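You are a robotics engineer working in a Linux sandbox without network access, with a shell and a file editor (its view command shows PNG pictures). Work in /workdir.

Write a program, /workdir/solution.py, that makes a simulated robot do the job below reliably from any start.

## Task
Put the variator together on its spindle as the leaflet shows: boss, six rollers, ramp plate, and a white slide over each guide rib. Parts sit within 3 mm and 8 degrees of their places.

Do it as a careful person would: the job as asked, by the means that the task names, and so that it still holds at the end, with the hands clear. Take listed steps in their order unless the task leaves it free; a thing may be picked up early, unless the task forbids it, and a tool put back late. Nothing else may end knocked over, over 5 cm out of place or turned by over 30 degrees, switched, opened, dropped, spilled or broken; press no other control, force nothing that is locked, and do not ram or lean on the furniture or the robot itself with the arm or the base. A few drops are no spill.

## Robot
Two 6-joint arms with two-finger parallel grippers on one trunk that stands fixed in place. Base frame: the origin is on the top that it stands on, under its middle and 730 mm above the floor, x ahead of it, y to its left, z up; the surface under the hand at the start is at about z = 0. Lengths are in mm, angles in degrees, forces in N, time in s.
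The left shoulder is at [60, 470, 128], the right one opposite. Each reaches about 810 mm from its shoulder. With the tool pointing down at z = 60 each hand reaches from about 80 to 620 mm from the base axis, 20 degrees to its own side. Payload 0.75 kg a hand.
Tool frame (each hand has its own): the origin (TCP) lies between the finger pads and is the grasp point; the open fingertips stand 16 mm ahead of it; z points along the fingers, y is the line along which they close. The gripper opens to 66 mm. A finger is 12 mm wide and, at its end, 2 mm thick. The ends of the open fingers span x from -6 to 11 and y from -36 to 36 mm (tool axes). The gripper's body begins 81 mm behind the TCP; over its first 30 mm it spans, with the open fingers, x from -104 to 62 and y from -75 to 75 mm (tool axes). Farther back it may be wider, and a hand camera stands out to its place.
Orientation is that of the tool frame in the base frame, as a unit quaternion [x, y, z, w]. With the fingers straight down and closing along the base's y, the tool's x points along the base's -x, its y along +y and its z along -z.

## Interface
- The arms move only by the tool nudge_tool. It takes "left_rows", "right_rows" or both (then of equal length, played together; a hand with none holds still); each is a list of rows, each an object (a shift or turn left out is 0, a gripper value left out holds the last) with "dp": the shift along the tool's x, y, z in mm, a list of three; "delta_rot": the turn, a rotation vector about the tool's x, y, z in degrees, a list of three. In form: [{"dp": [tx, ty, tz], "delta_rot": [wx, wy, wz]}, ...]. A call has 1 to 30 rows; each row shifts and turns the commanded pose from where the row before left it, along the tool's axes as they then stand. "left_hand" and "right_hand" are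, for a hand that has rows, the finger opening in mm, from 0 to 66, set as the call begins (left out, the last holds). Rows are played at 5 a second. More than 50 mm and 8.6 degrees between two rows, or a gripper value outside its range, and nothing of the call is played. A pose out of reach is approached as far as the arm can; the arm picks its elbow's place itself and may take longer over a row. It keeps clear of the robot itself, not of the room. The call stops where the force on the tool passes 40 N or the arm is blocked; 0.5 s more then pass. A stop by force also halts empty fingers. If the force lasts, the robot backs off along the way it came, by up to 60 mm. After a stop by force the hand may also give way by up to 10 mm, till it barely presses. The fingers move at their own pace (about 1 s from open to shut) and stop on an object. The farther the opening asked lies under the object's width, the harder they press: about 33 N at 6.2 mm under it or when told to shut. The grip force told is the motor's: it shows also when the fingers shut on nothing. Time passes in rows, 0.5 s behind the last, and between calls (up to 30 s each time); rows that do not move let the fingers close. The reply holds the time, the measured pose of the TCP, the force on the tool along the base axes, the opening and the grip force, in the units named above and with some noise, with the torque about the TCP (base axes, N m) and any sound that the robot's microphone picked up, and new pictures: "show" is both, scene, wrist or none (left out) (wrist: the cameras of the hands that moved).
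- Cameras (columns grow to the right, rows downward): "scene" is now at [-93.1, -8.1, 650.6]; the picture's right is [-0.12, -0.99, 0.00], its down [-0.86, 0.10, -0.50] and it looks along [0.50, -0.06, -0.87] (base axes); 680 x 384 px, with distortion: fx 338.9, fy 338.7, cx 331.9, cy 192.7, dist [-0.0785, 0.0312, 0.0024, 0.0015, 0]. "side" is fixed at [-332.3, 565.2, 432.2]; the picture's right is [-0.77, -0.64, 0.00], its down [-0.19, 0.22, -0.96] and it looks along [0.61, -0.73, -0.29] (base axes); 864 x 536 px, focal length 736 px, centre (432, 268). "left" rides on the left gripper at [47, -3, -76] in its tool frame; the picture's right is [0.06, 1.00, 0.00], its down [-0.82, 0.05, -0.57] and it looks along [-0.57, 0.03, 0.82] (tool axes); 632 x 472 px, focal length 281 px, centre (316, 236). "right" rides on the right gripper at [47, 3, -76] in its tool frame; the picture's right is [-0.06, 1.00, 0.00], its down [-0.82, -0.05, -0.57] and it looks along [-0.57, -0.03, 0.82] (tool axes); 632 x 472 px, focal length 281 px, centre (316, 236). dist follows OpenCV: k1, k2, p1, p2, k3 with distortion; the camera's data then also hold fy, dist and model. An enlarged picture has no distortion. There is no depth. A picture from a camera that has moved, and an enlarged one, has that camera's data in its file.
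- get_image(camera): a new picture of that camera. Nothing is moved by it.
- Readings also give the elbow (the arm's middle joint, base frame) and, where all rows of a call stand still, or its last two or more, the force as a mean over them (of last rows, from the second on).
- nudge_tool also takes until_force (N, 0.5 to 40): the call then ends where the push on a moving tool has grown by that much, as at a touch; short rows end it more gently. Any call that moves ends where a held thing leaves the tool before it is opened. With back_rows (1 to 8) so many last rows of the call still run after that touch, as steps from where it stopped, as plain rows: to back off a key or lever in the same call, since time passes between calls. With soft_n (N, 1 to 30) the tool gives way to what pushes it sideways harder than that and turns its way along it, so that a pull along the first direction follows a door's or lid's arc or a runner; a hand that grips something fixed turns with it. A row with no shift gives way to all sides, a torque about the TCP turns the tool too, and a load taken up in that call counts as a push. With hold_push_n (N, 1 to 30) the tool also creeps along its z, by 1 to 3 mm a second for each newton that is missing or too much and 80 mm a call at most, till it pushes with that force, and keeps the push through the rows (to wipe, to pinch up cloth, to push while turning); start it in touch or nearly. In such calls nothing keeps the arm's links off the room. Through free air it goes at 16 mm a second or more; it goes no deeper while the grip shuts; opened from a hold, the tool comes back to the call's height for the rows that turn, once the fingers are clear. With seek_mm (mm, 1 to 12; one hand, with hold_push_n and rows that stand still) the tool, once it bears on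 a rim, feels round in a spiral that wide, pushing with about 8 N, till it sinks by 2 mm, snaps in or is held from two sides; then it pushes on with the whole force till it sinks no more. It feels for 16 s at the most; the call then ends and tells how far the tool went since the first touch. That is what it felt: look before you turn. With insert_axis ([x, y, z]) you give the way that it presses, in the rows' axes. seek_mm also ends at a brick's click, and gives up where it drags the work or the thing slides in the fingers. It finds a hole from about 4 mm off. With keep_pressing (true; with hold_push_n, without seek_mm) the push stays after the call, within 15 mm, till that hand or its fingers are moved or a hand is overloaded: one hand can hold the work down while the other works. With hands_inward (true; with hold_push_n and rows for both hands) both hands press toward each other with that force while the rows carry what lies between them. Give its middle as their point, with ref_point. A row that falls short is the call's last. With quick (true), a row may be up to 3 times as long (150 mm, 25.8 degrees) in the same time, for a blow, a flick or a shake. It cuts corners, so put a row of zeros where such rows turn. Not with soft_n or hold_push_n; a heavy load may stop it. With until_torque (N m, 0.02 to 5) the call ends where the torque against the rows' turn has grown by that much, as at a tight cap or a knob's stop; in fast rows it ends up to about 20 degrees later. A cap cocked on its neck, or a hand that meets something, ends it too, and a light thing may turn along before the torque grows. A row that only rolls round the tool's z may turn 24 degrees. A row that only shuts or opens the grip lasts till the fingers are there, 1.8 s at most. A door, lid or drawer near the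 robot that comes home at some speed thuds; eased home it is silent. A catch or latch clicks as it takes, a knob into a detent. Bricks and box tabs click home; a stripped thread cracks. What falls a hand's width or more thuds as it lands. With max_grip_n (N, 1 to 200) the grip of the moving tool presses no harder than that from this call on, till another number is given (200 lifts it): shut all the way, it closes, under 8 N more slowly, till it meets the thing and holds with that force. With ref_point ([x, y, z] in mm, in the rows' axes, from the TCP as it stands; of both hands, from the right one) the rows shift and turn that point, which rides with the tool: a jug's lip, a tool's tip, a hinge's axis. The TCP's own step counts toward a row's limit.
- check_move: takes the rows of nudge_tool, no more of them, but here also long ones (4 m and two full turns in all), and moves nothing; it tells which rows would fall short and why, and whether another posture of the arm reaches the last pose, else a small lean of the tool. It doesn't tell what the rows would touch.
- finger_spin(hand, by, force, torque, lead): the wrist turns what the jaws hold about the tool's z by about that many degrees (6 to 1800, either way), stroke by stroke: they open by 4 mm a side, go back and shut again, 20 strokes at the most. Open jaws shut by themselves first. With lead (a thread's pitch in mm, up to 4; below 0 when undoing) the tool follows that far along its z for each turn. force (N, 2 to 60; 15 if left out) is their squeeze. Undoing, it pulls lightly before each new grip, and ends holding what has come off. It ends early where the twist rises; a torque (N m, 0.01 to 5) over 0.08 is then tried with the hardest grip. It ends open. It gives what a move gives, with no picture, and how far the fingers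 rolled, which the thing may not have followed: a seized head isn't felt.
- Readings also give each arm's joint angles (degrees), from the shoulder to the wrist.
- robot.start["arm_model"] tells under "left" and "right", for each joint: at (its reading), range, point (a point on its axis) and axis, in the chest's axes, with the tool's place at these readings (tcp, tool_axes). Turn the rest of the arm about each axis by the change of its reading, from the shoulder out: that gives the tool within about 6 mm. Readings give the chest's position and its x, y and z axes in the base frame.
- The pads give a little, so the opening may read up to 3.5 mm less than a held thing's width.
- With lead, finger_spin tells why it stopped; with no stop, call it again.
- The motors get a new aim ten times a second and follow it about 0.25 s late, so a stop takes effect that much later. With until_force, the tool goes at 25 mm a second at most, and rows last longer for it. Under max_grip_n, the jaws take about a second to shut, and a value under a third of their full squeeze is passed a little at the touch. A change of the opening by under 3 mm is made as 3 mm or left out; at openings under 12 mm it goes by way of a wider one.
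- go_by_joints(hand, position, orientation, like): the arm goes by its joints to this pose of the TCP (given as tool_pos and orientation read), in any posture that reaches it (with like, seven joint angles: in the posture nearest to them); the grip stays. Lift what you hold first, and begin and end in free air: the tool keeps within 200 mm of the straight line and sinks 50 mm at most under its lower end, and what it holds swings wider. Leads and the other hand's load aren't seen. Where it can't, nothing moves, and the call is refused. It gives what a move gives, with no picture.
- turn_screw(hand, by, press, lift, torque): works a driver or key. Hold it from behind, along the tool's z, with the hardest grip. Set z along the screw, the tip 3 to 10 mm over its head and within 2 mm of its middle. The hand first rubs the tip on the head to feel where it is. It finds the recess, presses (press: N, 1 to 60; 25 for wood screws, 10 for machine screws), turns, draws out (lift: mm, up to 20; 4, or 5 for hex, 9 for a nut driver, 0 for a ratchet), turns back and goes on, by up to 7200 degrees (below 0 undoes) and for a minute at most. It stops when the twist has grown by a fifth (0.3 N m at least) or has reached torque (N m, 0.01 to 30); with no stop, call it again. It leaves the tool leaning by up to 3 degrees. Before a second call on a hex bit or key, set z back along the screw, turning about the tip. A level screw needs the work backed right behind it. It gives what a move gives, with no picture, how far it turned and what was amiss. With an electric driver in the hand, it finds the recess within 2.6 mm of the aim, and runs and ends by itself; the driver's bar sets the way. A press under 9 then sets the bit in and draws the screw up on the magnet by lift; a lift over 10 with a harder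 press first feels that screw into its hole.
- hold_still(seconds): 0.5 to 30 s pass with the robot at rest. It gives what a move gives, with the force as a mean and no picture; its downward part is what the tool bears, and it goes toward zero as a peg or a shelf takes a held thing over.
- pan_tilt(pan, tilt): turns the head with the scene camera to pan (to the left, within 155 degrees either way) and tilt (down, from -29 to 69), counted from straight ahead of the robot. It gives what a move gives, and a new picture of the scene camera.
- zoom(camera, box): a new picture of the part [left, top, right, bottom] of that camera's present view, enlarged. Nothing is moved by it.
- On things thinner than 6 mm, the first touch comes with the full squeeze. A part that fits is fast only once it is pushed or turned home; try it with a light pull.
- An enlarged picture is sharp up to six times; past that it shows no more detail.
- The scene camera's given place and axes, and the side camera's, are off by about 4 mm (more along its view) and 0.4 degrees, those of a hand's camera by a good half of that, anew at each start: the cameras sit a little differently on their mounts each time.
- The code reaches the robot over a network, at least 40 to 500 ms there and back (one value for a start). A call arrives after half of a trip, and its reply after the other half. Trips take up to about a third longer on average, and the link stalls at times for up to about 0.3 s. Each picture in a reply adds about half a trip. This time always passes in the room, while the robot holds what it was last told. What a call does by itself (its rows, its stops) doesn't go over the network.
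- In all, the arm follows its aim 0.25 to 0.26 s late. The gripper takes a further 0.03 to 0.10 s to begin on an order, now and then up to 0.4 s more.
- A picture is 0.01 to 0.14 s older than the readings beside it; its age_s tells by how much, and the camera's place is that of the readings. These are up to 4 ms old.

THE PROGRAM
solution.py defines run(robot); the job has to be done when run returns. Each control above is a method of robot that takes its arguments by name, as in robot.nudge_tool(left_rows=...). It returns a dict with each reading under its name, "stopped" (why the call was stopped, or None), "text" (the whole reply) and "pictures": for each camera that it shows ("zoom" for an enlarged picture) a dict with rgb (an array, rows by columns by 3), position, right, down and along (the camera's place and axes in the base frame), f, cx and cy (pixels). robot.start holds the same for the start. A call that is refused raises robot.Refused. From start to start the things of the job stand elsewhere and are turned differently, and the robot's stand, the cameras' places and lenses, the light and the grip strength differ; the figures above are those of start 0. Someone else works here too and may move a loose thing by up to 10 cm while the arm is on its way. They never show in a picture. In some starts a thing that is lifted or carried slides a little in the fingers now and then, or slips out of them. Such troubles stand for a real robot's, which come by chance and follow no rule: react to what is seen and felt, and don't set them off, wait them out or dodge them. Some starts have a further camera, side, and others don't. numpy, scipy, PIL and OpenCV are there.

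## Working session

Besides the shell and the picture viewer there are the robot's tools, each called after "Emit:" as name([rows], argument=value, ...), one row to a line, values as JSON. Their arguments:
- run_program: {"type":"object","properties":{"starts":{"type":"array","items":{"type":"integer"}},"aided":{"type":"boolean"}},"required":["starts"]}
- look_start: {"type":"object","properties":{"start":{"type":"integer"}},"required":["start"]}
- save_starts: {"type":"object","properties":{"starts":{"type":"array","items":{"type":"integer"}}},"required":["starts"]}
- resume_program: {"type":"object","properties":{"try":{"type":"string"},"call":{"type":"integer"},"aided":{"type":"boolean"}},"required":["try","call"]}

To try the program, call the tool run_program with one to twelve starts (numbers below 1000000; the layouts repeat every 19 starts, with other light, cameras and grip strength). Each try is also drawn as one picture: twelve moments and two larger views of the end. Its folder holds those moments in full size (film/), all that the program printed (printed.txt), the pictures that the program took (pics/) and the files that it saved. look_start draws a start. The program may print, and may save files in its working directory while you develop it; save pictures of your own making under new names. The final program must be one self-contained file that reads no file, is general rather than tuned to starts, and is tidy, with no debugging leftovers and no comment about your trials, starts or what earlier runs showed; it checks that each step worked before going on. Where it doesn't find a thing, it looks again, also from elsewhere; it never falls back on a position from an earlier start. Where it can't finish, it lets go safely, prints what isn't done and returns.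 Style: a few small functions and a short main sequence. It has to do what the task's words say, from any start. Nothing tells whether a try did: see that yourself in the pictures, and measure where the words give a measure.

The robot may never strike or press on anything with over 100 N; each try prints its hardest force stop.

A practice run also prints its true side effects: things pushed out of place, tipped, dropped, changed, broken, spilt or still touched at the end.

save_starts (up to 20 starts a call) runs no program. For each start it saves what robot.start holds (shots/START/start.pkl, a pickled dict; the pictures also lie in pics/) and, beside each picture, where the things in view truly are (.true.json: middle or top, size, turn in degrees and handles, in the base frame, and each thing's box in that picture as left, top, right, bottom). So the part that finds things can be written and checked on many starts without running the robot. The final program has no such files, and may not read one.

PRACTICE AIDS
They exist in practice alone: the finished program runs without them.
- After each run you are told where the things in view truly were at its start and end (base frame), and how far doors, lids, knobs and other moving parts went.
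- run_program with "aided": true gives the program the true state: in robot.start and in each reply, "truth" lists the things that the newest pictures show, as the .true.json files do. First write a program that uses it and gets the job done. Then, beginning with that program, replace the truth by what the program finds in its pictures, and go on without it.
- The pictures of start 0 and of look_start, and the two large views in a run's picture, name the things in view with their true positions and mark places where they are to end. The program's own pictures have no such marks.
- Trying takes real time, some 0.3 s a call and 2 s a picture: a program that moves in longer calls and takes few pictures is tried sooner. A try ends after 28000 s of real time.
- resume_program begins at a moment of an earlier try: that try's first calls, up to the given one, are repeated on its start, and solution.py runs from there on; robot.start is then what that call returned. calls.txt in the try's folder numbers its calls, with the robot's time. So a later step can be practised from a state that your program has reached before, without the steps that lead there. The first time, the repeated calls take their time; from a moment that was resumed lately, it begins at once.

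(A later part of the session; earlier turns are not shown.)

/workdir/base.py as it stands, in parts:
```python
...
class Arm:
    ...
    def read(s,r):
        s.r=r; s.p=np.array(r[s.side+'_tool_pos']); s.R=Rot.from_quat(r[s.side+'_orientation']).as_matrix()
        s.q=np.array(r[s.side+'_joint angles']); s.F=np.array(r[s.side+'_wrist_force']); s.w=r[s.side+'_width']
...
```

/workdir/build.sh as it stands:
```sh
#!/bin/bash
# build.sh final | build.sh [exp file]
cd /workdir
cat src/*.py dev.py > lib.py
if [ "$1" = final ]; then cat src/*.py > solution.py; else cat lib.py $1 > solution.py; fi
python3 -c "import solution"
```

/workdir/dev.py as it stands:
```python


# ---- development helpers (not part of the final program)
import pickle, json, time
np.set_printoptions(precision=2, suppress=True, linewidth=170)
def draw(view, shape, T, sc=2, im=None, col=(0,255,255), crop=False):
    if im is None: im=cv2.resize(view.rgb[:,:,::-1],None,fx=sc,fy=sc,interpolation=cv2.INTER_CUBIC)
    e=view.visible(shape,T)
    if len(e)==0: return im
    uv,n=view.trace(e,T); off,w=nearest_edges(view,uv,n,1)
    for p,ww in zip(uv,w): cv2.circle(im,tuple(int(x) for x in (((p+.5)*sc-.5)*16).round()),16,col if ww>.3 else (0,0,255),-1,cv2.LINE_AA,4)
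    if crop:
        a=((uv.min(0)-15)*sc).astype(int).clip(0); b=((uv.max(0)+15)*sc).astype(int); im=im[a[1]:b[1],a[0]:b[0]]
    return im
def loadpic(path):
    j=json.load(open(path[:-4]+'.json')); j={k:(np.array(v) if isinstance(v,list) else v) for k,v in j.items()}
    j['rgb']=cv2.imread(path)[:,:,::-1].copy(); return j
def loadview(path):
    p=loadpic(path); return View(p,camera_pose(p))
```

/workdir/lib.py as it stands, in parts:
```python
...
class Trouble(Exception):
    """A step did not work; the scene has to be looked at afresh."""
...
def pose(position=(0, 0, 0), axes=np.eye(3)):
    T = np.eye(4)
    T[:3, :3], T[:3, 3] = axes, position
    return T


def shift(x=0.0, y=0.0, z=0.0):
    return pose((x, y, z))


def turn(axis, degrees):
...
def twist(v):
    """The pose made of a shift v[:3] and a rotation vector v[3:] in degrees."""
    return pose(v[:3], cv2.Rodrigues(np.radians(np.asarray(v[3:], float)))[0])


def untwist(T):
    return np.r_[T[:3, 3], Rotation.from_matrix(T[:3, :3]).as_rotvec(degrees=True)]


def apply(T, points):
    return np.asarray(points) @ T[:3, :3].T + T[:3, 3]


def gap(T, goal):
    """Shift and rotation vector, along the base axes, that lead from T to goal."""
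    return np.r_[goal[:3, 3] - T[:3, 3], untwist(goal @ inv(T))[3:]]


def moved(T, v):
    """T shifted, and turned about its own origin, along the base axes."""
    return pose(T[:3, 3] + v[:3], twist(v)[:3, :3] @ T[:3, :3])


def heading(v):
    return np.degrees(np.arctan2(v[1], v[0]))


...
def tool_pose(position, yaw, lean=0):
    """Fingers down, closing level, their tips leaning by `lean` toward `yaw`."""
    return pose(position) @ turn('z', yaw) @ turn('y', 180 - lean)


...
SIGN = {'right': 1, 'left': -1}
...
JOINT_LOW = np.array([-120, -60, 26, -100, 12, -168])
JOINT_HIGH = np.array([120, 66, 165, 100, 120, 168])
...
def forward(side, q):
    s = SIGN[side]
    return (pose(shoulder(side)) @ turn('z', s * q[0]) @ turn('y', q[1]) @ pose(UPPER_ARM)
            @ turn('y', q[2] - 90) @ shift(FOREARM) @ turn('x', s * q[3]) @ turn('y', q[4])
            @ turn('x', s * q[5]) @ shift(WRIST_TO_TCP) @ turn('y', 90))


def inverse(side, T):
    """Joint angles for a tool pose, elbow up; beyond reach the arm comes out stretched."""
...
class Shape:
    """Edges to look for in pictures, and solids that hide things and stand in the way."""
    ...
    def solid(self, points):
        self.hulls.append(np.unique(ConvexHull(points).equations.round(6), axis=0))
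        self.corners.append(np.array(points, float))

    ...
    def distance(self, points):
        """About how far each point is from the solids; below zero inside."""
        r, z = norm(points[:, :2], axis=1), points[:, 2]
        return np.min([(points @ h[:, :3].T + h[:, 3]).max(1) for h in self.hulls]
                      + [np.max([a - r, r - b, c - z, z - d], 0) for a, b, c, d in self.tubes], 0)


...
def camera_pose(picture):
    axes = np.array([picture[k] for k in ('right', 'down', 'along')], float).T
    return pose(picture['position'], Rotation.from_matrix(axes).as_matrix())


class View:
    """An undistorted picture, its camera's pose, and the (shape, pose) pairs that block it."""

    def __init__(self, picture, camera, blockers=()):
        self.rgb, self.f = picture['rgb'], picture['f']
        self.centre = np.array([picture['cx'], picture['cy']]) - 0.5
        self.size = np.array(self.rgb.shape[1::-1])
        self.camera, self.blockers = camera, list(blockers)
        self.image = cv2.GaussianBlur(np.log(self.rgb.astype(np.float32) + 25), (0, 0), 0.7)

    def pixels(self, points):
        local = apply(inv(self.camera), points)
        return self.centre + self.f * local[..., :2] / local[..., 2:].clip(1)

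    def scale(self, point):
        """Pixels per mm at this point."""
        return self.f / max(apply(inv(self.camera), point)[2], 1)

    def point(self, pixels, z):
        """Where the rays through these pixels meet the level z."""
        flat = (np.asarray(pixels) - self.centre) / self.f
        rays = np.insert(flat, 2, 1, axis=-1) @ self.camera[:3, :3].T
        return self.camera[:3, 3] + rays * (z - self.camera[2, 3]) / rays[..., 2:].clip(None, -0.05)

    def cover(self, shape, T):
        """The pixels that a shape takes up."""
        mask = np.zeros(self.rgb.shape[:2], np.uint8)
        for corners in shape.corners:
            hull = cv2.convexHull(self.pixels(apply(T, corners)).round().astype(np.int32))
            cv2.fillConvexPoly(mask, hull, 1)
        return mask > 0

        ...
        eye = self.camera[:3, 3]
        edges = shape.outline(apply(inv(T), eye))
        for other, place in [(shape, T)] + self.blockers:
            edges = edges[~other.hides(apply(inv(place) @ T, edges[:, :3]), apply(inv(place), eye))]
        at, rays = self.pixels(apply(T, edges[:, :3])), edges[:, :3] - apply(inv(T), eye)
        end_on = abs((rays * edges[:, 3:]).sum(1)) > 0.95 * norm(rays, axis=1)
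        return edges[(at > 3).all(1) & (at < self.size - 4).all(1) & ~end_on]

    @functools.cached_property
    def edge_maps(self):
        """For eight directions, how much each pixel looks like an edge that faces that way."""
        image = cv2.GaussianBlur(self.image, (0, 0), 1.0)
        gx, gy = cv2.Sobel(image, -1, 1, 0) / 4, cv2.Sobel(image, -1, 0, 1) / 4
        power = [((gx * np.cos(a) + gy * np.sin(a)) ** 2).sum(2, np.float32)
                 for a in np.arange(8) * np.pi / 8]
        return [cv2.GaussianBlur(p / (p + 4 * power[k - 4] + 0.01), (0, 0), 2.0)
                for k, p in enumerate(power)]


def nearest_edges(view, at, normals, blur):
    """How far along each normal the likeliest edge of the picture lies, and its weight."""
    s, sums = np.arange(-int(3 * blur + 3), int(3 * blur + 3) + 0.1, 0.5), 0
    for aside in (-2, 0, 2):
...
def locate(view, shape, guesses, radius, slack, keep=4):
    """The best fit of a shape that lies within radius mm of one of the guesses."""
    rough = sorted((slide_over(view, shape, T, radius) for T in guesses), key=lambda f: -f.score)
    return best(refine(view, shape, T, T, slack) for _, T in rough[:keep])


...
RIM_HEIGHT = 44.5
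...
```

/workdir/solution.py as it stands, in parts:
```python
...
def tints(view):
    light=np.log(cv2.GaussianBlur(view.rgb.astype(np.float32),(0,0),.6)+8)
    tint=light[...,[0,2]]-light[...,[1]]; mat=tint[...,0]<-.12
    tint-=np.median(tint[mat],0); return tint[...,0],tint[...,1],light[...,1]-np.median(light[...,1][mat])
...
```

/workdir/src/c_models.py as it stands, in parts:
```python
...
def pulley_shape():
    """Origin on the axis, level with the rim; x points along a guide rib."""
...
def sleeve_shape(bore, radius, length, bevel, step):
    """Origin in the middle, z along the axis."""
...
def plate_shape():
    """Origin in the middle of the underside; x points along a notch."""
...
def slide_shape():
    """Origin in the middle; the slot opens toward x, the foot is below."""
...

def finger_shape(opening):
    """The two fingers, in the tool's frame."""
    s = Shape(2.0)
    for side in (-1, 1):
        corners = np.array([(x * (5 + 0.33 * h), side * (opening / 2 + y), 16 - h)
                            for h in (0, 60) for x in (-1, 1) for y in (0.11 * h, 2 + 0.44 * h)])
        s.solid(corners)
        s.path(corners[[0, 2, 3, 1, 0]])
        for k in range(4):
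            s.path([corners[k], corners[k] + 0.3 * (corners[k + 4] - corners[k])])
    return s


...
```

View /workdir/v/a.png

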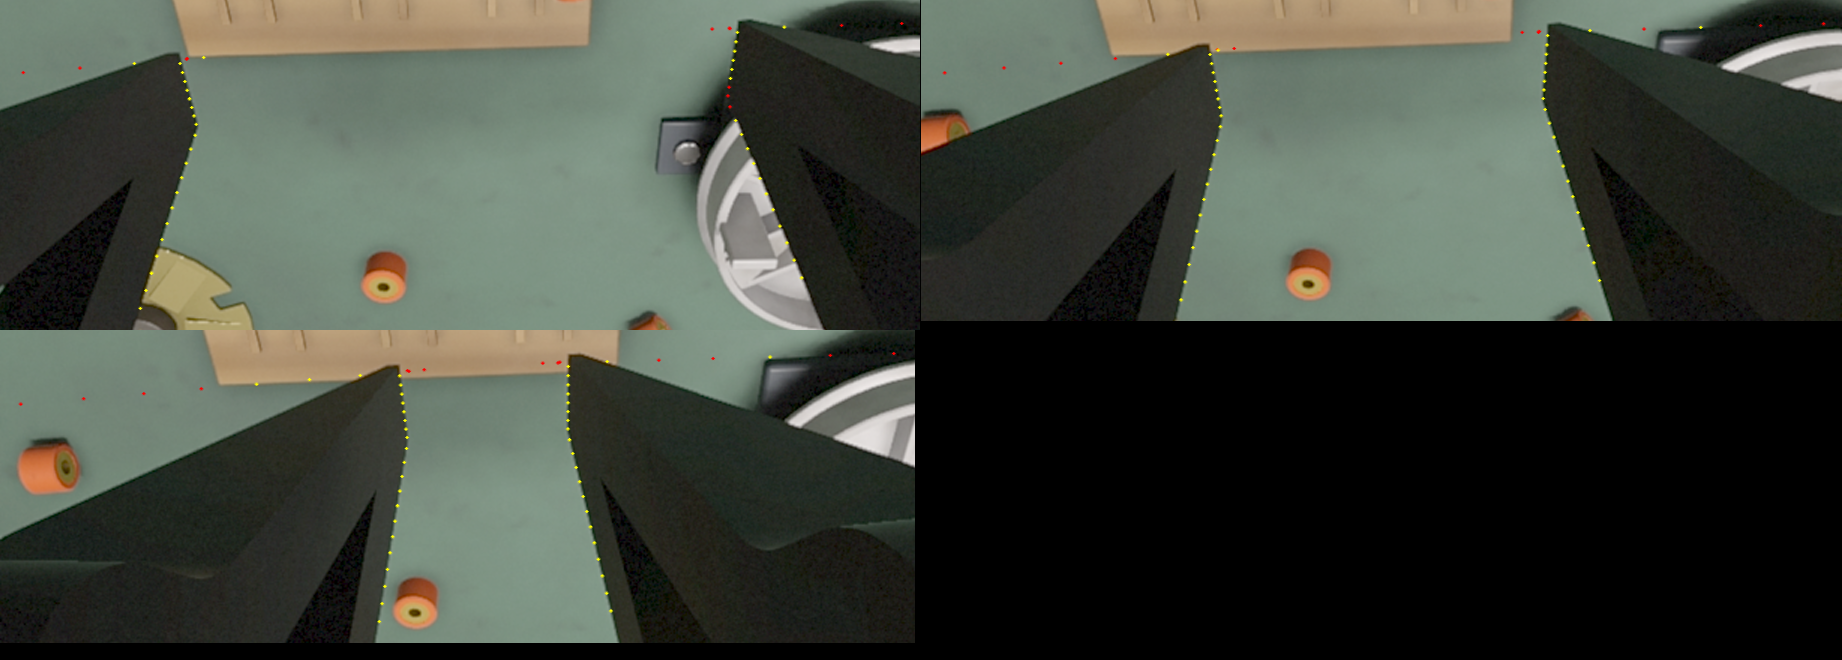

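```bash
cd /workdir
python3 - <<'EOF'
s=open('src/c_models.py').read()
s=s[:s.index('def finger_shape')]
s+='''TIP = np.array([3.3, 0, 16])


def finger_corners(opening, side, heights):
    """Cross-sections of a finger at these heights over its tip, in the tool's frame."""
    return np.array([TIP + (x * (5 + 0.35 * h), side * (opening / 2 + y), -h) for h in heights
                     for x in (-1, 1) for y in (0.1 * h, 2 + 0.44 * h)])


def finger_shape(opening):
    s = Shape(0)
    for side in (-1, 1):
        s.solid(finger_corners(opening - 0.6, side, (-0.5, 70)))
    return s


@functools.lru_cache
def hand_points(opening):
    """Points all over the fingers and the gripper's body, in the tool's frame."""
    heights = np.r_[0:42:3, 42:80:6]
    fingers = np.vstack([finger_corners(opening, side, heights) for side in (-1, 1)]).reshape(-1, 4, 3)
    points = [a + share * (b - a) for share in np.linspace(0, 1, 7)
              for a, b in ((fingers[:, 0], fingers[:, 2]), (fingers[:, 1], fingers[:, 3]))]
    for x0, x1, half, z0, z1 in ((-40, 40, 75, -111, -81), (-104, -40, 35, -130, -81),
                                 (40, 62, 22, -111, -72), (-35, 35, 35, -230, -111)):
        points.append(list(itertools.product(np.linspace(x0, x1, 4), np.linspace(-half, half, 7),
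                                             (z0, z1))))
    return np.vstack(points)


# rests: the ways a part can lie on a level top; the first is the one it is fitted in.
# hold: the point that the fingertips close on.  area: its size in a picture, in square mm.
Kind = namedtuple('Kind', 'name shape colour area rests hold')
BOSS = Kind('boss', sleeve_shape(7.3, 12, 38, 0.8, 1.5), 'grey', (150, 1500),
            [shift(z=19), shift(z=12) @ turn('x', 90)], (0, 0, 9))
ROLLER = Kind('roller', sleeve_shape(2.5, 9, 14, 0.8, 1.2), 'orange', (40, 900),
              [shift(z=9) @ turn('x', 90), shift(z=7)], (0, 0, 0))
PLATE = Kind('ramp plate', plate_shape(), 'gold', (1500, 9000), [np.eye(4)], (0, 0, 9))
SLIDE = Kind('slide', slide_shape(), 'white', (40, 700),
             [shift(z=z) @ turn(axis, angle) for z, axis, angle in (
                 (7.5, 'x', 0), (7.5, 'y', -90), (7.7, 'y', 90), (8, 'x', 90), (8, 'x', -90),
                 (7.5, 'x', 180))], (0, 0, 3.5))
PULLEY = pulley_shape()
'''
open('src/c_models.py','w').write(s)
EOF
cat > src/d_arm.py <<'EOF'


# -------------------------------------------------------- cameras and arms

def enlarge(robot, name, lens, camera, point, span):
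    """A picture of a camera, enlarged to show about span mm round a point."""
    x, y, depth = apply(inv(camera), point)
    flat, k = np.array([x, y]) / max(depth, 1), lens.get('dist', (0, 0))
    flat *= 1 + k[0] * (flat @ flat) + k[1] * (flat @ flat) ** 2
    size = np.array(lens['rgb'].shape[1::-1])
    half = size / 2 * np.clip(span * lens['f'] / max(depth, 1) / size[1], 1 / 6, 1)
    middle = (flat * lens['f'] + (lens['cx'], lens['cy'])).clip(half, size - half)
    box = np.r_[middle - half, middle + half].round().astype(int).tolist()
    return robot.zoom(camera=name, box=box)['pictures']['zoom']


def reading(reply, side):
    return pose(reply[side + '_tool_pos'], Rotation.from_quat(reply[side + '_orientation']).as_matrix())


class Arm:
    """An arm that is told true tool poses.

    Its flaws (stand, joint offsets, camera mount) are fitted to its views of the pulley.  Its
    joints trail their aims by a lag that depends on the way they move and is learnt as they go.
    """
    SPREAD = np.array([8, 8, 8, 0.3, 0.3, 1, 1, 0.7, 0.7, 3, 3, 3, 2, 2, 2, 0.2, 0.2, 0.2])

    def __init__(self, robot, side):
        self.robot, self.side, self.lens = robot, side, robot.start['pictures'][side]
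        self.mount = inv(reading(robot.start, side)) @ camera_pose(self.lens)
        self.flaws, self.sightings = np.zeros(18), []
        self.lags = np.array([[-0.15, -2.1, -0.7, -0.3, -0.3, -0.3], [0.15, -0.25, -0.2, 0.15, 0.2, 0.35]])
        self.note(robot.start)
        self.aim = self.joints

    def note(self, reply):
        self.joints = inverse(self.side, reading(reply, self.side))
        self.width = reply[self.side + '_width']

    def tool_at(self, joints, flaws):
        return twist(flaws[:6]) @ forward(self.side, joints + flaws[6:12])

    def camera_at(self, joints, flaws):
        return self.tool_at(joints, flaws) @ self.mount @ twist(flaws[12:])

    @property
    def tool(self):
        return self.tool_at(self.joints, self.flaws)

    def joints_for(self, T):
        return inverse(self.side, inv(twist(self.flaws[:6])) @ T) - self.flaws[6:12]

    def leeway(self, T):
        """Degrees between this pose and the nearest joint limit."""
        q = self.joints_for(T)
        return min((q - JOINT_LOW).min(), (JOINT_HIGH - q).min())

    def look(self, point, span, blockers=()):
        camera = self.camera_at(self.joints, self.flaws)
        picture = enlarge(self.robot, self.side, self.lens, camera, point, span)
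        return View(picture, camera, [(finger_shape(self.width), self.tool), *blockers])

    def learn(self, view, seen, truly):
        """Refit the flaws, knowing that what the view shows at `seen` truly is at `truly`."""
        self.sightings = self.sightings[:8] + self.sightings[8:][-8:]
        self.sightings.append((self.joints, inv(view.camera) @ seen, inv(truly)))

        def errors(x):
            return np.r_[x, np.ravel([untwist(back @ self.camera_at(q, x * self.SPREAD) @ local)
                                      for q, local, back in self.sightings]) / 0.15]
        self.flaws = least_squares(errors, self.flaws / self.SPREAD, max_nfev=8).x * self.SPREAD

    def rows(self, aims):
        poses = [forward(self.side, q) for q in [self.aim, *aims]]
        steps = [untwist(inv(a) @ b) for a, b in zip(poses, poses[1:])]
        return {self.side + '_rows': [{'dp': v[:3].tolist(), 'delta_rot': v[3:].tolist()} for v in steps]}

    def play(self, aims, **options):
        reply = self.robot.nudge_tool(**self.rows(aims), **options)
        self.note(reply)
        self.aim = aims[-1]
        if reply['stopped'] or any('out of reach' in key for key in reply):
            self.aim = self.joints + self.lags[1]
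            raise Trouble(f'the {self.side} arm was stopped ({reply["stopped"] or "out of reach"})')

    def grip(self, opening):
        self.play([self.aim] * 3, **{self.side + '_hand': opening})

    def travel(self, goal):
        """Swing by the joints to a pose in free air."""
        q = self.joints_for(goal)
        aim = q + np.where(q > self.joints, self.lags[1], self.lags[0])
        T = forward(self.side, aim)
        try:
            reply = self.robot.go_by_joints(
                hand=self.side, position=T[:3, 3].tolist(), like=np.insert(aim, 2, 0).tolist(),
                orientation=Rotation.from_matrix(T[:3, :3]).as_quat().tolist())
        except self.robot.Refused as refusal:
            raise Trouble(f'the {self.side} arm cannot go there ({refusal})') from None
        self.note(reply)
        self.aim = aim
        if reply['stopped']:
            self.aim = self.joints + self.lags[1]
            raise Trouble(f'the {self.side} arm was stopped ({reply["stopped"]})')

    def move(self, goal, speed=60, free=True):
        """Go straight to a pose at about speed mm/s; lags are learnt only if the way is free."""
        start = self.tool
        way = gap(start, goal)
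        n = int(np.clip(max(5 * norm(way[:3]) / speed, norm(way[3:]) / 4), 1, 27)) + 1
        path = np.array([self.joints_for(moved(start, way * (k + 1) / n)) for k in range(n)])
        change = path[-1] - self.joints
        moving, side = abs(change) > 0.03, ((change > 0).astype(int), np.arange(6))
        self.play([*np.where(moving, path + self.lags[side], self.aim)[[*range(n), -1]]])
        if free:
            lag = (self.aim - self.joints).clip(self.lags[side] - 0.5, self.lags[side] + 0.5)
            self.lags[side] = np.where(moving, lag, self.lags[side])

    def settle(self, goal, tolerance, speed=60):
        """Move, and correct by the readings; tells how far off the tool stays."""
        for _ in range(5):
            self.move(goal, speed)
            off = gap(self.tool, goal)
            if norm(off[:3]) < tolerance and norm(off[3:]) < tolerance:
                break
            speed = 3
        return norm(off[:3])
EOF
./build.sh
```

```text
(no output)
```

```bash
cd /workdir && cat > src/e_survey.py <<'EOF'


# ------------------------------------------------------- what is on the table

Part = namedtuple('Part', 'kind pose rest')
HOLDER_TOP = 8


def grow(mask, pixels):
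    disc = cv2.getStructuringElement(cv2.MORPH_ELLIPSE, (2 * pixels + 1, 2 * pixels + 1))
    return cv2.dilate(mask.astype(np.uint8), disc) > 0


def colours(view):
    """Masks by tint, counted from the tint of the green mat so that light and shade drop out."""
    light = np.log(cv2.GaussianBlur(view.rgb.astype(np.float32), (0, 0), 0.7) + 8)
    tint = np.dstack([light[..., 0] - light[..., 1], light[..., 2] - light[..., 1], light[..., 1]])
    greenest = tint[..., 0] <= np.percentile(tint[..., 0], 40)
    red, blue, bright = np.moveaxis(tint - np.median(tint[greenest], axis=0), 2, 0)
    grey = (red > 0.13) & (red < 0.42) & (blue > 0)
    return {'mat': red < 0.13, 'grey': grey, 'white': grey & (bright > 0.2),
            'orange': (red > 0.8) & (blue < -0.15),
            'gold': (red > 0.22) & (red < 0.45) & (blue < -0.12) & (blue > -0.72),
            'wood': (red > 0.45) & (red < 0.66) & (blue < -0.15)}


def patches(mask, least=4):
    count, labels, stats, _ = cv2.connectedComponentsWithStats(mask.astype(np.uint8))
    return [labels == k for k in range(1, count) if stats[k, cv2.CC_STAT_AREA] >= least]


def pixels_of(mask):
    return np.argwhere(mask)[:, ::-1]


def covered(view, things, margin):
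    mask = np.zeros(view.rgb.shape[:2], bool)
    for shape, T in things:
        mask |= view.cover(shape, T)
    return grow(mask, margin)


def hints(view, kind):
    """Points where a part of this kind may lie, the likeliest first."""
    masks, found = colours(view), []
    for patch in patches(grow(masks[kind.colour], 1) & ~covered(view, view.blockers, 1)):
        point = view.point(pixels_of(patch).mean(0), kind.rests[0][2, 3])
        area = (patch & masks[kind.colour]).sum() / view.scale(point) ** 2
        if kind.area[0] < area < kind.area[1]:
            around = grow(patch, 5) & ~grow(patch, 2)
            bare = (masks['mat'] | masks['wood'])[around].mean()
            if bare > 0.15:
                found.append((masks['white'][patch].mean() * (kind is BOSS) - bare, tuple(point)))
    return [np.array(point) for _, point in sorted(found)]


def is_round(kind, rest):
    """Whether the part looks the same however it is turned on the table."""
    return kind in (BOSS, ROLLER) and abs(kind.rests[rest][2, 2]) > 0.5


def resting_slack(T, height, tilt):
    """Freedom, in its own axes, of a part that lies on something level."""
    upward = abs(T[2, :3]) > 0.7
    return np.r_[np.where(upward, height, 10), np.where(upward, 20, tilt)]


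def tint_share(view, masks, kind, T):
    """How much of the part's outline in the picture is filled with its colour."""
    inside = view.cover(kind.shape, T) & ~covered(view, view.blockers, 0)
    mask = masks[kind.colour] if kind in (ROLLER, PLATE) else masks['grey'] | masks['mat']
    return (mask & inside).sum() / (inside.sum() + 1)


def recognise(view, kind, point, radius):
    """The part that rests near this point, if the view shows one."""
    masks, options = colours(view), []
    for rest, lying in enumerate(kind.rests):
        period = 1 if is_round(kind, rest) else {PLATE: 120, SLIDE: 360}.get(kind, 180)
        place = view.point(view.pixels(point), lying[2, 3]) * [1, 1, 0]
        guesses = [pose(place) @ turn('z', yaw) @ lying for yaw in range(0, period, 12)]
        score, T = locate(view, kind.shape, guesses, radius, resting_slack(lying, 0.5, 0.5))
        score *= min(1, 0.4 + tint_share(view, masks, kind, T))
        options.append((score - 0.04 * (rest > 0), Part(kind, T, rest)))
    score, part = max(options, key=lambda option: option[0])
    under = grow(view.cover(kind.shape, part.pose), 6) & ~covered(view, [(kind.shape, part.pose)], 2)
    if masks['wood'][under].sum() > 0.45 * under.sum():
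        raised = view.point(view.pixels(part.pose[:3, 3]), part.pose[2, 3] + HOLDER_TOP)
        part = part._replace(pose=pose(raised, part.pose[:3, :3]))
    return score, part


class Obstacles:
    """What a view shows on the table, as upright prisms, together with things of known shape."""
    CELL, CORNER, COUNT = 2.0, np.array([-200, -700]), (500, 650)
    HEIGHTS = (HOLDER_TOP + 2, 18, 40, 90, 400)

    def __init__(self, view, known, ignored=()):
        self.known, masks = known, colours(view)
        things = ~masks['mat'] & ~covered(view, [*known, *ignored, *view.blockers], 3)
        things = ~grow(~things, 1)
        flat = ~grow(~(masks['wood'] | masks['gold']), 1)
        heights = np.where(things & flat, np.where(masks['wood'], *self.HEIGHTS[:2]), 0)
        for patch in patches(things & ~flat):
            spread = view.point(pixels_of(patch), 0)
            size = np.sqrt(len(spread)) / view.scale(spread.mean(0))
            heights[patch] = self.HEIGHTS[np.searchsorted((9, 25, 50, 110), size)]
        cells = np.moveaxis(np.indices(self.COUNT), 0, -1) * self.CELL + self.CORNER
        at = view.pixels(np.insert(cells, 2, 0, axis=2)).astype(np.float32)
        heights = cv2.remap(heights.astype(np.float32), at, None, cv2.INTER_NEAREST)
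        self.fields = [self.CELL * (cv2.distanceTransform(np.uint8(heights != h), cv2.DIST_L2, 3)
                                    - cv2.distanceTransform(np.uint8(heights == h), cv2.DIST_L2, 3))
                       for h in self.HEIGHTS]

    def beside(self, points):
        """For each class of height, how far the points are from such things, seen from above."""
        i, j = ((points[:, :2] - self.CORNER) / self.CELL).round().astype(int).T
        return [field[i.clip(0, self.COUNT[0] - 1), j.clip(0, self.COUNT[1] - 1)] for field in self.fields]

    def clearance(self, points):
        z = points[:, 2]
        gaps = [z.min()] + [np.maximum(side + 0.2 * z, z - h).min()
                            for side, h in zip(self.beside(points), self.HEIGHTS)]
        for shape, T in self.known:
            local = apply(inv(T), points)
            near = local[norm(local, axis=1) < 90]
            gaps += [shape.distance(near).min()] if len(near) else []
        return min(gaps)
EOF
python3 - <<'EOF'
s=open('/workdir/src/c_models.py').read()
s=s.replace("""Kind = namedtuple('Kind', 'name shape colour area rests hold')
""","""class Kind:
    def __init__(self, name, shape, colour, area, rests, hold):
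        self.name, self.shape, self.colour, self.area = name, shape, colour, area
        self.rests, self.hold = rests, hold


""")
open('/workdir/src/c_models.py','w').write(s)
EOF
cat > exp.py <<'EOF'
def run(robot):
    LOG=[]
    arms=[Arm(robot,s) for s in ('left','right')]
    for a in arms: a.travel(tool_pose([280,-390*SIGN[a.side],270],0))
    r=robot.pan_tilt(pan=-8,tilt=60); lens=r['pictures']['scene']; cam=camera_pose(lens)
    over=enlarge(robot,'scene',lens,cam,[250,-120,0],600); v=View(over,cam)
    m=colours(v); s=v.scale([300,-100,40])
    b=cv2.GaussianBlur(np.float32(m['white']),(0,0),25*s)-cv2.GaussianBlur(np.float32(~m['mat']),(0,0),70*s)
    c=v.point(np.unravel_index(b.argmax(),b.shape)[::-1],40)
    pz=enlarge(robot,'scene',lens,cam,c,190); z=View(pz,cam)
    f=locate(z,PULLEY,[pose([c[0],c[1],44.5])@turn('z',a) for a in range(0,120,6)],35,(20,20,20,2,2,10)); print(f.score,untwist(f.pose))
    W=pose(z.point(z.pixels(f.pose[:3,3]),44.5))@turn('z',heading(f.pose[:2,0])); cam2=W@inv(f.pose)@cam
    v=View(over,cam2,[(PULLEY,W)])
    for kind in (BOSS,ROLLER,PLATE,SLIDE):
        for p in hints(v,kind)[:7]:
            LOG.append((kind.name,p,enlarge(robot,'scene',lens,cam2,p,170 if kind is PLATE else 80)))
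    pickle.dump((over,cam,cam2,W,pz,LOG),open('log.pkl','wb'))
EOF
./build.sh exp.py; cat > t1.py <<'EOF'
from lib import *
for k in (0,1,5,7,10,11,12):
    d=pickle.load(open(f'runs/009_start{k}/over.pkl','rb')); p=d['pic']; v=View(p,camera_pose(p))
    m=colours(v); s=v.scale([300,-100,40])
    b=cv2.GaussianBlur(np.float32(m['white']),(0,0),25*s)-cv2.GaussianBlur(np.float32(~m['mat']),(0,0),70*s)
    c=v.point(np.unravel_index(b.argmax(),b.shape)[::-1],40); print(k,c,b.max())
    v.blockers=[(PULLEY,pose([c[0],c[1],44.5])@turn('z',30))]
    for kind in (BOSS,ROLLER,PLATE,SLIDE):
        t=time.time(); print('  ',kind.name,[tuple(h[:2].round().astype(int).tolist()) for h in hints(v,kind)],round(time.time()-t,2))
t=time.time(); o=Obstacles(v,v.blockers); print(time.time()-t)
im=np.zeros((*o.COUNT,3),np.uint8)
for f,c in zip(o.fields,((90,90,90),(0,255,0),(255,0,0),(0,255,255),(0,0,255))): im[f<0]=c
cv2.imwrite('v/a.png',im[::-1,::-1])
EOF
python3 t1.py
```

```text
0 [333.85 -55.47  40.  ] 0.18795672
   boss [(448, 167), (434, -221), (400, 77), (318, 3)] 0.07
   roller [(373, -276), (196, -130), (376, -191), (159, -123), (250, -137), (422, -150)] 0.03
   ramp plate [(187, -13)] 0.03
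   slide [(411, 79), (445, -226), (459, 171), (327, 4), (339, -121)] 0.04
1 [ 538.03 -290.13   40.  ] 0.23279744
   boss [(463, 38), (435, -56), (179, -68), (261, 311), (229, -148)] 0.04
   roller [(324, -434), (274, -57), (442, -182), (266, -224), (211, -343), (397, -295), (419, 182)] 0.03
   ramp plate [(433, -415)] 0.03
   slide [(185, -70), (236, -151), (269, 318), (446, -57), (474, 39)] 0.03
5 [273.73 -60.29  40.  ] 0.27244914
   boss [(246, 20), (347, -155), (159, -185), (282, 82)] 0.03
   roller [(166, -127), (315, -337), (195, -85), (260, -294), (174, -340), (371, -92)] 0.03
   ramp plate [(366, -274)] 0.03
   slide [(165, -189), (290, 84), (356, -158), (253, 21), (279, -126), (-38, -28)] 0.04
7 [266.21 -59.16  40.  ] 0.18884555
   boss [(240, 84), (77, -171), (158, -210), (162, -77)] 0.04
   roller [(25, -229), (334, -375), (126, -78), (422, -182), (352, -186), (368, -168)] 0.03
   ramp plate [(389, -47)] 0.04
   slide [(81, -175), (163, -214), (168, -78), (246, 86), (288, -127), (-40, -25), (337, -23)] 0.04
10 [ 546.4  -245.52   40.  ] 0.19393262
   boss [(-64, -227), (189, -130), (204, -87)] 0.07
   roller [(438, 235), (484, 16), (240, 8), (484, -69), (478, -160), (317, 30), (178, 48), (371, 344), (438, 319), (458, 347)] 0.03
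   ramp plate [(310, -229), (442, -357)] 0.05
   slide [(194, -133), (210, -88), (313, 226)] 0.03
11 [327.5  -61.64  40.  ] 0.2476798
   boss [(-66, -233), (403, 2), (262, 4), (445, 96), (398, 111)] 0.05
   roller [(146, -107), (480, -60), (195, 99), (212, 37), (455, -151), (411, -142), (413, 221), (455, 341)] 0.03
   ramp plate [(435, -281)] 0.03
   slide [(408, 113), (456, 98), (270, 5), (418, 2), (336, -127), (-39, -27), (599, 315)] 0.04
12 [281.68 -62.31  40.  ] 0.26427054
   boss [(423, -102), (135, -247), (323, 117), (170, -57)] 0.03
   roller [(118, -335), (368, -157), (113, 19), (215, -88), (358, -407), (339, 22), (366, 221)] 0.02
   ramp plate [(388, -254)] 0.03
   slide [(140, -252), (176, -58), (332, 120), (434, -104), (259, 221), (285, -128)] 0.04
0.09126472473144531
```

View /workdir/v/a.png

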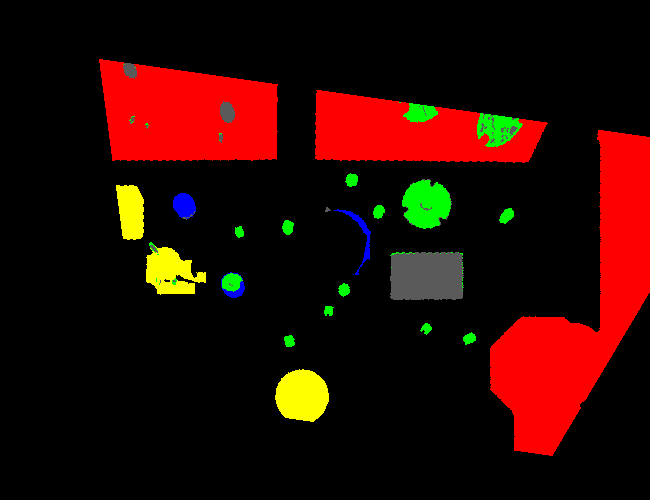

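```bash
cd /workdir && cat > t1.py <<'EOF'
from lib import *
import glob
for k in range(19):
    s=pickle.load(open(f'shots/{k}/start.pkl','rb')); out=[]
    for cam in ('scene','right'):
        p=s['pictures'][cam]; light=np.log(cv2.GaussianBlur(p['rgb'].astype(np.float32),(0,0),.7)+8)
        t=np.dstack([light[...,0]-light[...,1],light[...,2]-light[...,1],light[...,1]])
        mat=np.median(t[t[...,0]<-.15],0); w=(t[...,2]>mat[2]+.3)&(t[...,0]>mat[0]+.13)&(abs(t[...,1])<.2); neu=np.median(t[w],0)
        out+=[cam,mat[:2],neu[:2]]
        if cam=='scene':
            for th in json.load(open(glob.glob(f'shots/{k}/pics/*scene.true.json')[0]))['things']:
                if th['name'] in('ramp plate','roller holder'):
                    b=np.array(th['box']).clip(0); P=t[b[1]:b[3],b[0]:b[2]].reshape(-1,3); P=P[(P[:,1]<neu[1]-.22)&(P[:,0]>neu[0])]
                    if len(P)>30: d=np.median(P,0)-neu; out+=[th['name'][:3],round(float(heading([d[0],-d[1]]))),round(float(norm(d[:2])),2)]
    print(k,*out)
EOF
python3 t1.py
```

```text
0 scene [-0.28 -0.18] [-0.01 -0.06] ram 84 0.32 rol 62 0.55 right [-0.25 -0.26] [ 0.05 -0.1 ]
1 scene [-0.28 -0.2 ] [ 0.02 -0.09] ram 81 0.65 rol 59 0.46 right [-0.28 -0.2 ] [ 0.03 -0.08]
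2 scene [-0.17 -0.35] [ 0.14 -0.17] ram 83 0.45 rol 63 0.59 right [-0.23 -0.3 ] [ 0.07 -0.14]
3 scene [-0.28 -0.18] [ 0.   -0.06] ram 81 0.57 rol 61 0.56 right [-0.29 -0.21] [ 0.01 -0.08]
4 scene [-0.24 -0.21] [ 0.05 -0.09] ram 82 0.59 rol 63 0.55 right [-0.32 -0.22] [-0.   -0.09]
5 scene [-0.26 -0.17] [ 0.02 -0.06] ram 81 0.58 rol 59 0.45 right [-0.28 -0.2 ] [ 0.02 -0.07]
6 scene [-0.28 -0.16] [ 0.01 -0.05] ram 82 0.55 right [-0.26 -0.21] [ 0.03 -0.08]
7 scene [-0.3  -0.13] [-0.01 -0.03] ram 81 0.48 right [-0.26 -0.19] [ 0.03 -0.08]
8 scene [-0.3  -0.06] [-0.04  0.01] ram 82 0.48 rol 58 0.37 right [-0.32 -0.13] [-0.   -0.04]
9 scene [-0.23 -0.16] [ 0.02 -0.06] ram 82 0.51 rol 62 0.55 right [-0.23 -0.23] [ 0.06 -0.1 ]
10 scene [-0.21 -0.16] [ 0.03 -0.05] ram 82 0.53 rol 61 0.5 right [-0.23 -0.2 ] [ 0.03 -0.07]
11 scene [-0.25 -0.25] [ 0.04 -0.12] ram 83 0.59 rol 62 0.56 right [-0.27 -0.27] [ 0.03 -0.13]
12 scene [-0.24 -0.18] [ 0.03 -0.07] ram 82 0.59 rol 61 0.5 right [-0.32 -0.22] [ 0.   -0.08]
13 scene [-0.23 -0.26] [ 0.04 -0.11] ram 81 0.58 rol 62 0.52 right [-0.26 -0.3 ] [ 0.04 -0.14]
14 scene [-0.26 -0.15] [ 0.03 -0.05] ram 82 0.57 rol 59 0.42 right [-0.31 -0.15] [-0.01 -0.05]
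15 scene [-0.2  -0.21] [ 0.07 -0.1 ] ram 81 0.55 rol 61 0.55 right [-0.24 -0.23] [ 0.06 -0.09]
16 scene [-0.23 -0.21] [ 0.03 -0.1 ] ram 82 0.52 rol 61 0.46 right [-0.25 -0.28] [ 0.07 -0.12]
17 scene [-0.23 -0.19] [ 0.02 -0.08] ram 82 0.56 rol 62 0.5 right [-0.29 -0.25] [ 0.02 -0.09]
18 scene [-0.2  -0.22] [ 0.04 -0.1 ] ram 81 0.57 rol 61 0.45 right [-0.22 -0.27] [ 0.07 -0.11]
```

```bash
cd /workdir && python3 - <<'EOF'
s=open('src/b_vision.py').read()
s=s.replace('''class View:
    """An undistorted picture, its camera's pose, and the (shape, pose) pairs that block it."""

    def __init__(self, picture, camera, blockers=()):
        self.rgb, self.f = picture['rgb'], picture['f']
''','''def tints(rgb):
    """Redness, blueness and brightness on a log scale, so that shade hardly alters the first two."""
    light = np.log(cv2.GaussianBlur(rgb.astype(np.float32), (0, 0), 0.7) + 8)
    return np.dstack([light[..., 0] - light[..., 1], light[..., 2] - light[..., 1], light[..., 1]])


def white_balance(rgb):
    """The tint that grey has in this camera, and the brightness of the green mat."""
    tint = tints(rgb).reshape(-1, 3)
    about = np.median(tint[tint[:, 0] <= np.percentile(tint[:, 0], 15)], axis=0) + (0.3, 0.12, 0)
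    grey = tint[(norm((tint - about)[:, :2], axis=1) < 0.1) & (tint[:, 2] > about[2])]
    return np.r_[np.median(np.vstack([grey, about]), axis=0)[:2], 0]


class View:
    """An undistorted picture, its camera's pose, and the (shape, pose) pairs that block it."""

    def __init__(self, picture, camera, blockers=(), balance=(0.03, -0.08, 0)):
        self.rgb, self.f, self.balance = picture['rgb'], picture['f'], balance
''')
s=s.replace('''    @functools.cached_property
    def edge_maps''','''    @functools.cached_property
    def masks(self):
        red, blue, bright = np.moveaxis(tints(self.rgb) - self.balance, 2, 0)
        hue, strength = heading([red, -blue]), np.hypot(red, blue)
        mat = red < -0.14
        grey = ~mat & (strength < 0.17)
        return {'mat': mat, 'grey': grey,
                'white': grey & (bright > np.median(bright[mat] if mat.any() else bright) + 0.2),
                'orange': (strength > 0.65) & (abs(hue - 32) < 14),
                'gold': (strength > 0.2) & (strength < 0.85) & (abs(hue - 84) < 12),
                'wood': (strength > 0.25) & (strength < 0.75) & (abs(hue - 61) < 11)}

    @functools.cached_property
    def edge_maps''')
s=s.replace('''"""The tint that grey has in this camera, and the brightness of the green mat."""''','''"""The tint that grey has in a picture that shows much of the green mat."""''')
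open('src/b_vision.py','w').write(s)

s=open('src/e_survey.py').read()
a=s.index('def colours(view)'); b=s.index('def patches')
s=s[:a]+s[b:]
s=s.replace('colours(view)','view.masks')
s=s.replace('def tint_share(view, masks, kind, T):','def tint_share(view, kind, T):').replace('''    mask = masks[kind.colour] if kind in (ROLLER, PLATE) else masks['grey'] | masks['mat']''','''    mask = view.masks[kind.colour] if kind in (ROLLER, PLATE) else view.masks['grey'] | view.masks['mat']''').replace('tint_share(view, masks, kind, T)','tint_share(view, kind, T)')
s=s.replace('''            heights[patch] = self.HEIGHTS[np.searchsorted((9, 25, 50, 110), size)]
''','''            cut_off = patch[[0, -1]].any() and size > 50
            heights[patch] = self.HEIGHTS[4 if cut_off else np.searchsorted((9, 25, 50, 130), size)]
''')
s=s.replace('''def is_round''','''def pulley_hints(view):
    """Where light grey discs of the pulley's size stand free."""
    scale = view.scale(view.point(view.size / 2, RIM_HEIGHT))
    radius = norm(np.indices((int(180 * scale),) * 2) - 90 * scale, axis=0) / scale
    disc, ring = np.float32(radius < 48), np.float32((radius > 65) & (radius < 90))
    votes = (cv2.filter2D(np.float32(view.masks['grey']) + view.masks['white'], -1, disc / disc.sum())
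             - 3 * cv2.filter2D(np.float32(view.masks['grey']), -1, ring / ring.sum()))
    for _ in range(3):
        peak = cv2.minMaxLoc(votes)[3]
        yield view.point(peak, RIM_HEIGHT - 5) + (0, 0, 5)
        cv2.circle(votes, peak, int(60 * scale), -9, -1)


def is_round''')
open('src/e_survey.py','w').write(s)

s=open('src/d_arm.py').read()
a=s.index('def enlarge'); b=s.index('def reading')
s=s[:a]+'''class Camera:
    def __init__(self, robot, name):
        self.robot, self.name, self.lens = robot, name, robot.start['pictures'][name]
        self.balance = white_balance(self.lens['rgb'])

    def view(self, camera, point, span, blockers=()):
        """A picture from the pose `camera`, enlarged to show about span mm round a point."""
        x, y, depth = apply(inv(camera), point)
        flat, k = np.array([x, y]) / max(depth, 1), self.lens.get('dist', (0, 0))
        flat *= 1 + k[0] * (flat @ flat) + k[1] * (flat @ flat) ** 2
        size, f = np.array(self.lens['rgb'].shape[1::-1]), self.lens['f']
        half = size / 2 * np.clip(span * f / max(depth, 1) / size[1], 1 / 6, 1)
        middle = (flat * f + (self.lens['cx'], self.lens['cy'])).clip(half, size - half)
        box = np.r_[middle - half, middle + half].round().astype(int).tolist()
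        picture = self.robot.zoom(camera=self.name, box=box)['pictures']['zoom']
        return View(picture, camera, blockers, self.balance)


'''+s[b:]
s=s.replace('''        self.robot, self.side, self.lens = robot, side, robot.start['pictures'][side]
        self.mount = inv(reading(robot.start, side)) @ camera_pose(self.lens)''','''        self.robot, self.side, self.camera = robot, side, Camera(robot, side)
        self.mount = inv(reading(robot.start, side)) @ camera_pose(self.camera.lens)''')
s=s.replace('''        camera = self.camera_at(self.joints, self.flaws)
        picture = enlarge(self.robot, self.side, self.lens, camera, point, span)
        return View(picture, camera, [(finger_shape(self.width), self.tool), *blockers])''','''        return self.camera.view(self.camera_at(self.joints, self.flaws), point, span,
                                [(finger_shape(self.width), self.tool), *blockers])''')
open('src/d_arm.py','w').write(s)
EOF
cat >> dev.py <<'EOF'
def slim(v): return dict(pic=dict(rgb=cv2.imencode('.png',v.rgb)[1],f=v.f,cx=v.centre[0]+.5,cy=v.centre[1]+.5),camera=v.camera,balance=v.balance)
def fat(d,blockers=()):
    p=dict(d['pic']); p['rgb']=cv2.imdecode(p['rgb'],1); return View(p,d['camera'],blockers,d['balance'])
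KINDS={k.name:k for k in (BOSS,ROLLER,PLATE,SLIDE)}
TRUE={'variator boss':'boss','roller weight':'roller','ramp plate':'ramp plate','plate slide':'slide'}
def truth(start):
    import glob
    out={}
    for f in glob.glob(f'shots/{start%19}/pics/*.true.json'):
        for t in json.load(open(f))['things']:
            if t['name'] in TRUE: out[tuple(np.round(np.array(t['centre'][:2])/4))]=(TRUE[t['name']],np.array(t['centre']),t['yaw'])
    return list(out.values())
EOF
cat > exp.py <<'EOF'
def run(robot):
    LOG=[]
    arms=[Arm(robot,s) for s in ('left','right')]
    for a in arms: a.travel(tool_pose([280,-390*SIGN[a.side],270],0))
    sc=Camera(robot,'scene'); cam=camera_pose(robot.pan_tilt(pan=-8,tilt=60)['pictures']['scene'])
    v=sc.view(cam,[250,-120,0],600)
    for c in pulley_hints(v):
        z=sc.view(cam,c,190)
        f=locate(z,PULLEY,[pose(c)@turn('z',a) for a in range(0,120,6)],35,(20,20,20,2,2,10))
        if f.score>.6: break
        print('not pulley')
    W=pose(z.point(z.pixels(f.pose[:3,3]),44.5))@turn('z',heading(f.pose[:2,0])); cam2=W@inv(f.pose)@cam
    v.camera=cam2; v.blockers=[(PULLEY,W)]
    for kind in (BOSS,ROLLER,PLATE,SLIDE):
        for p in hints(v,kind)[:7]:
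            LOG.append((kind.name,p,slim(sc.view(cam2,p,170 if kind is PLATE else 80))))
    pickle.dump((slim(v),cam,cam2,W,slim(z),LOG),open('log.pkl','wb'))
EOF
./build.sh exp.py; cat > t1.py <<'EOF'
from lib import *
for k in (0,1,5,7,10,11,12):
    d=pickle.load(open(f'runs/009_start{k}/over.pkl','rb')); p=d['pic']; v=View(p,camera_pose(p),(),white_balance(d['full']['rgb']))
    H=list(pulley_hints(v)); print(k,v.balance,*H); c=H[0]
    v.blockers=[(PULLEY,pose([c[0],c[1],44.5])@turn('z',30))]
    if k in (0,10):
      for kind in (BOSS,ROLLER,PLATE,SLIDE):
        t=time.time(); print('  ',kind.name,[tuple(h[:2].round().astype(int).tolist()) for h in hints(v,kind)],round(time.time()-t,2))
EOF
python3 t1.py
```

```text
0 [-0.01 -0.07  0.  ] [340.56 -64.07  44.5 ] [284.86 248.74  44.5 ] [14.09  4.18 44.5 ]
   boss [(448, 167), (434, -222), (400, 77), (321, -1), (355, -102)] 0.05
   roller [(373, -276), (250, -137), (376, -191), (159, -123), (197, -130), (424, -151)] 0.01
   ramp plate [(184, -12)] 0.03
   slide [(411, 79), (446, -226), (459, 171), (329, 0), (418, -95), (320, 230), (354, -129)] 0.03
1 [ 0.02 -0.09  0.  ] [ 336.21 -120.17   44.5 ] [ 564.13 -107.79   44.5 ] [278.14 201.71  44.5 ]
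5 [ 0.02 -0.06  0.  ] [278.83 -75.9   44.5 ] [222.86 235.46  44.5 ] [ 9.06 -5.33 44.5 ]
7 [-0.01 -0.03  0.  ] [281.65 -62.83  44.5 ] [223.6  244.56  44.5 ] [ 524.87 -404.32   44.5 ]
10 [ 0.03 -0.05  0.  ] [337.86 -66.08  44.5 ] [279.32 244.43  44.5 ] [573.36 -59.32  44.5 ]
   boss [(-66, -235), (189, -130), (204, -87), (-70, -292), (351, -79), (405, -24)] 0.05
   roller [(438, 235), (180, 51), (486, 17), (241, 8), (478, -160), (483, -69), (317, 30)] 0.02
   ramp plate [(442, -357)] 0.03
   slide [(210, -88), (195, -133), (427, -72), (416, -25), (313, 226), (310, 301), (344, -128)] 0.02
11 [ 0.04 -0.13  0.  ] [334.14 -70.25  44.5 ] [274.31 241.67  44.5 ] [ 549.74 -209.48   44.5 ]
12 [ 0.03 -0.08  0.  ] [282.68 -69.93  44.5 ] [229.56 239.81  44.5 ] [10.55 -3.39 44.5 ]
```

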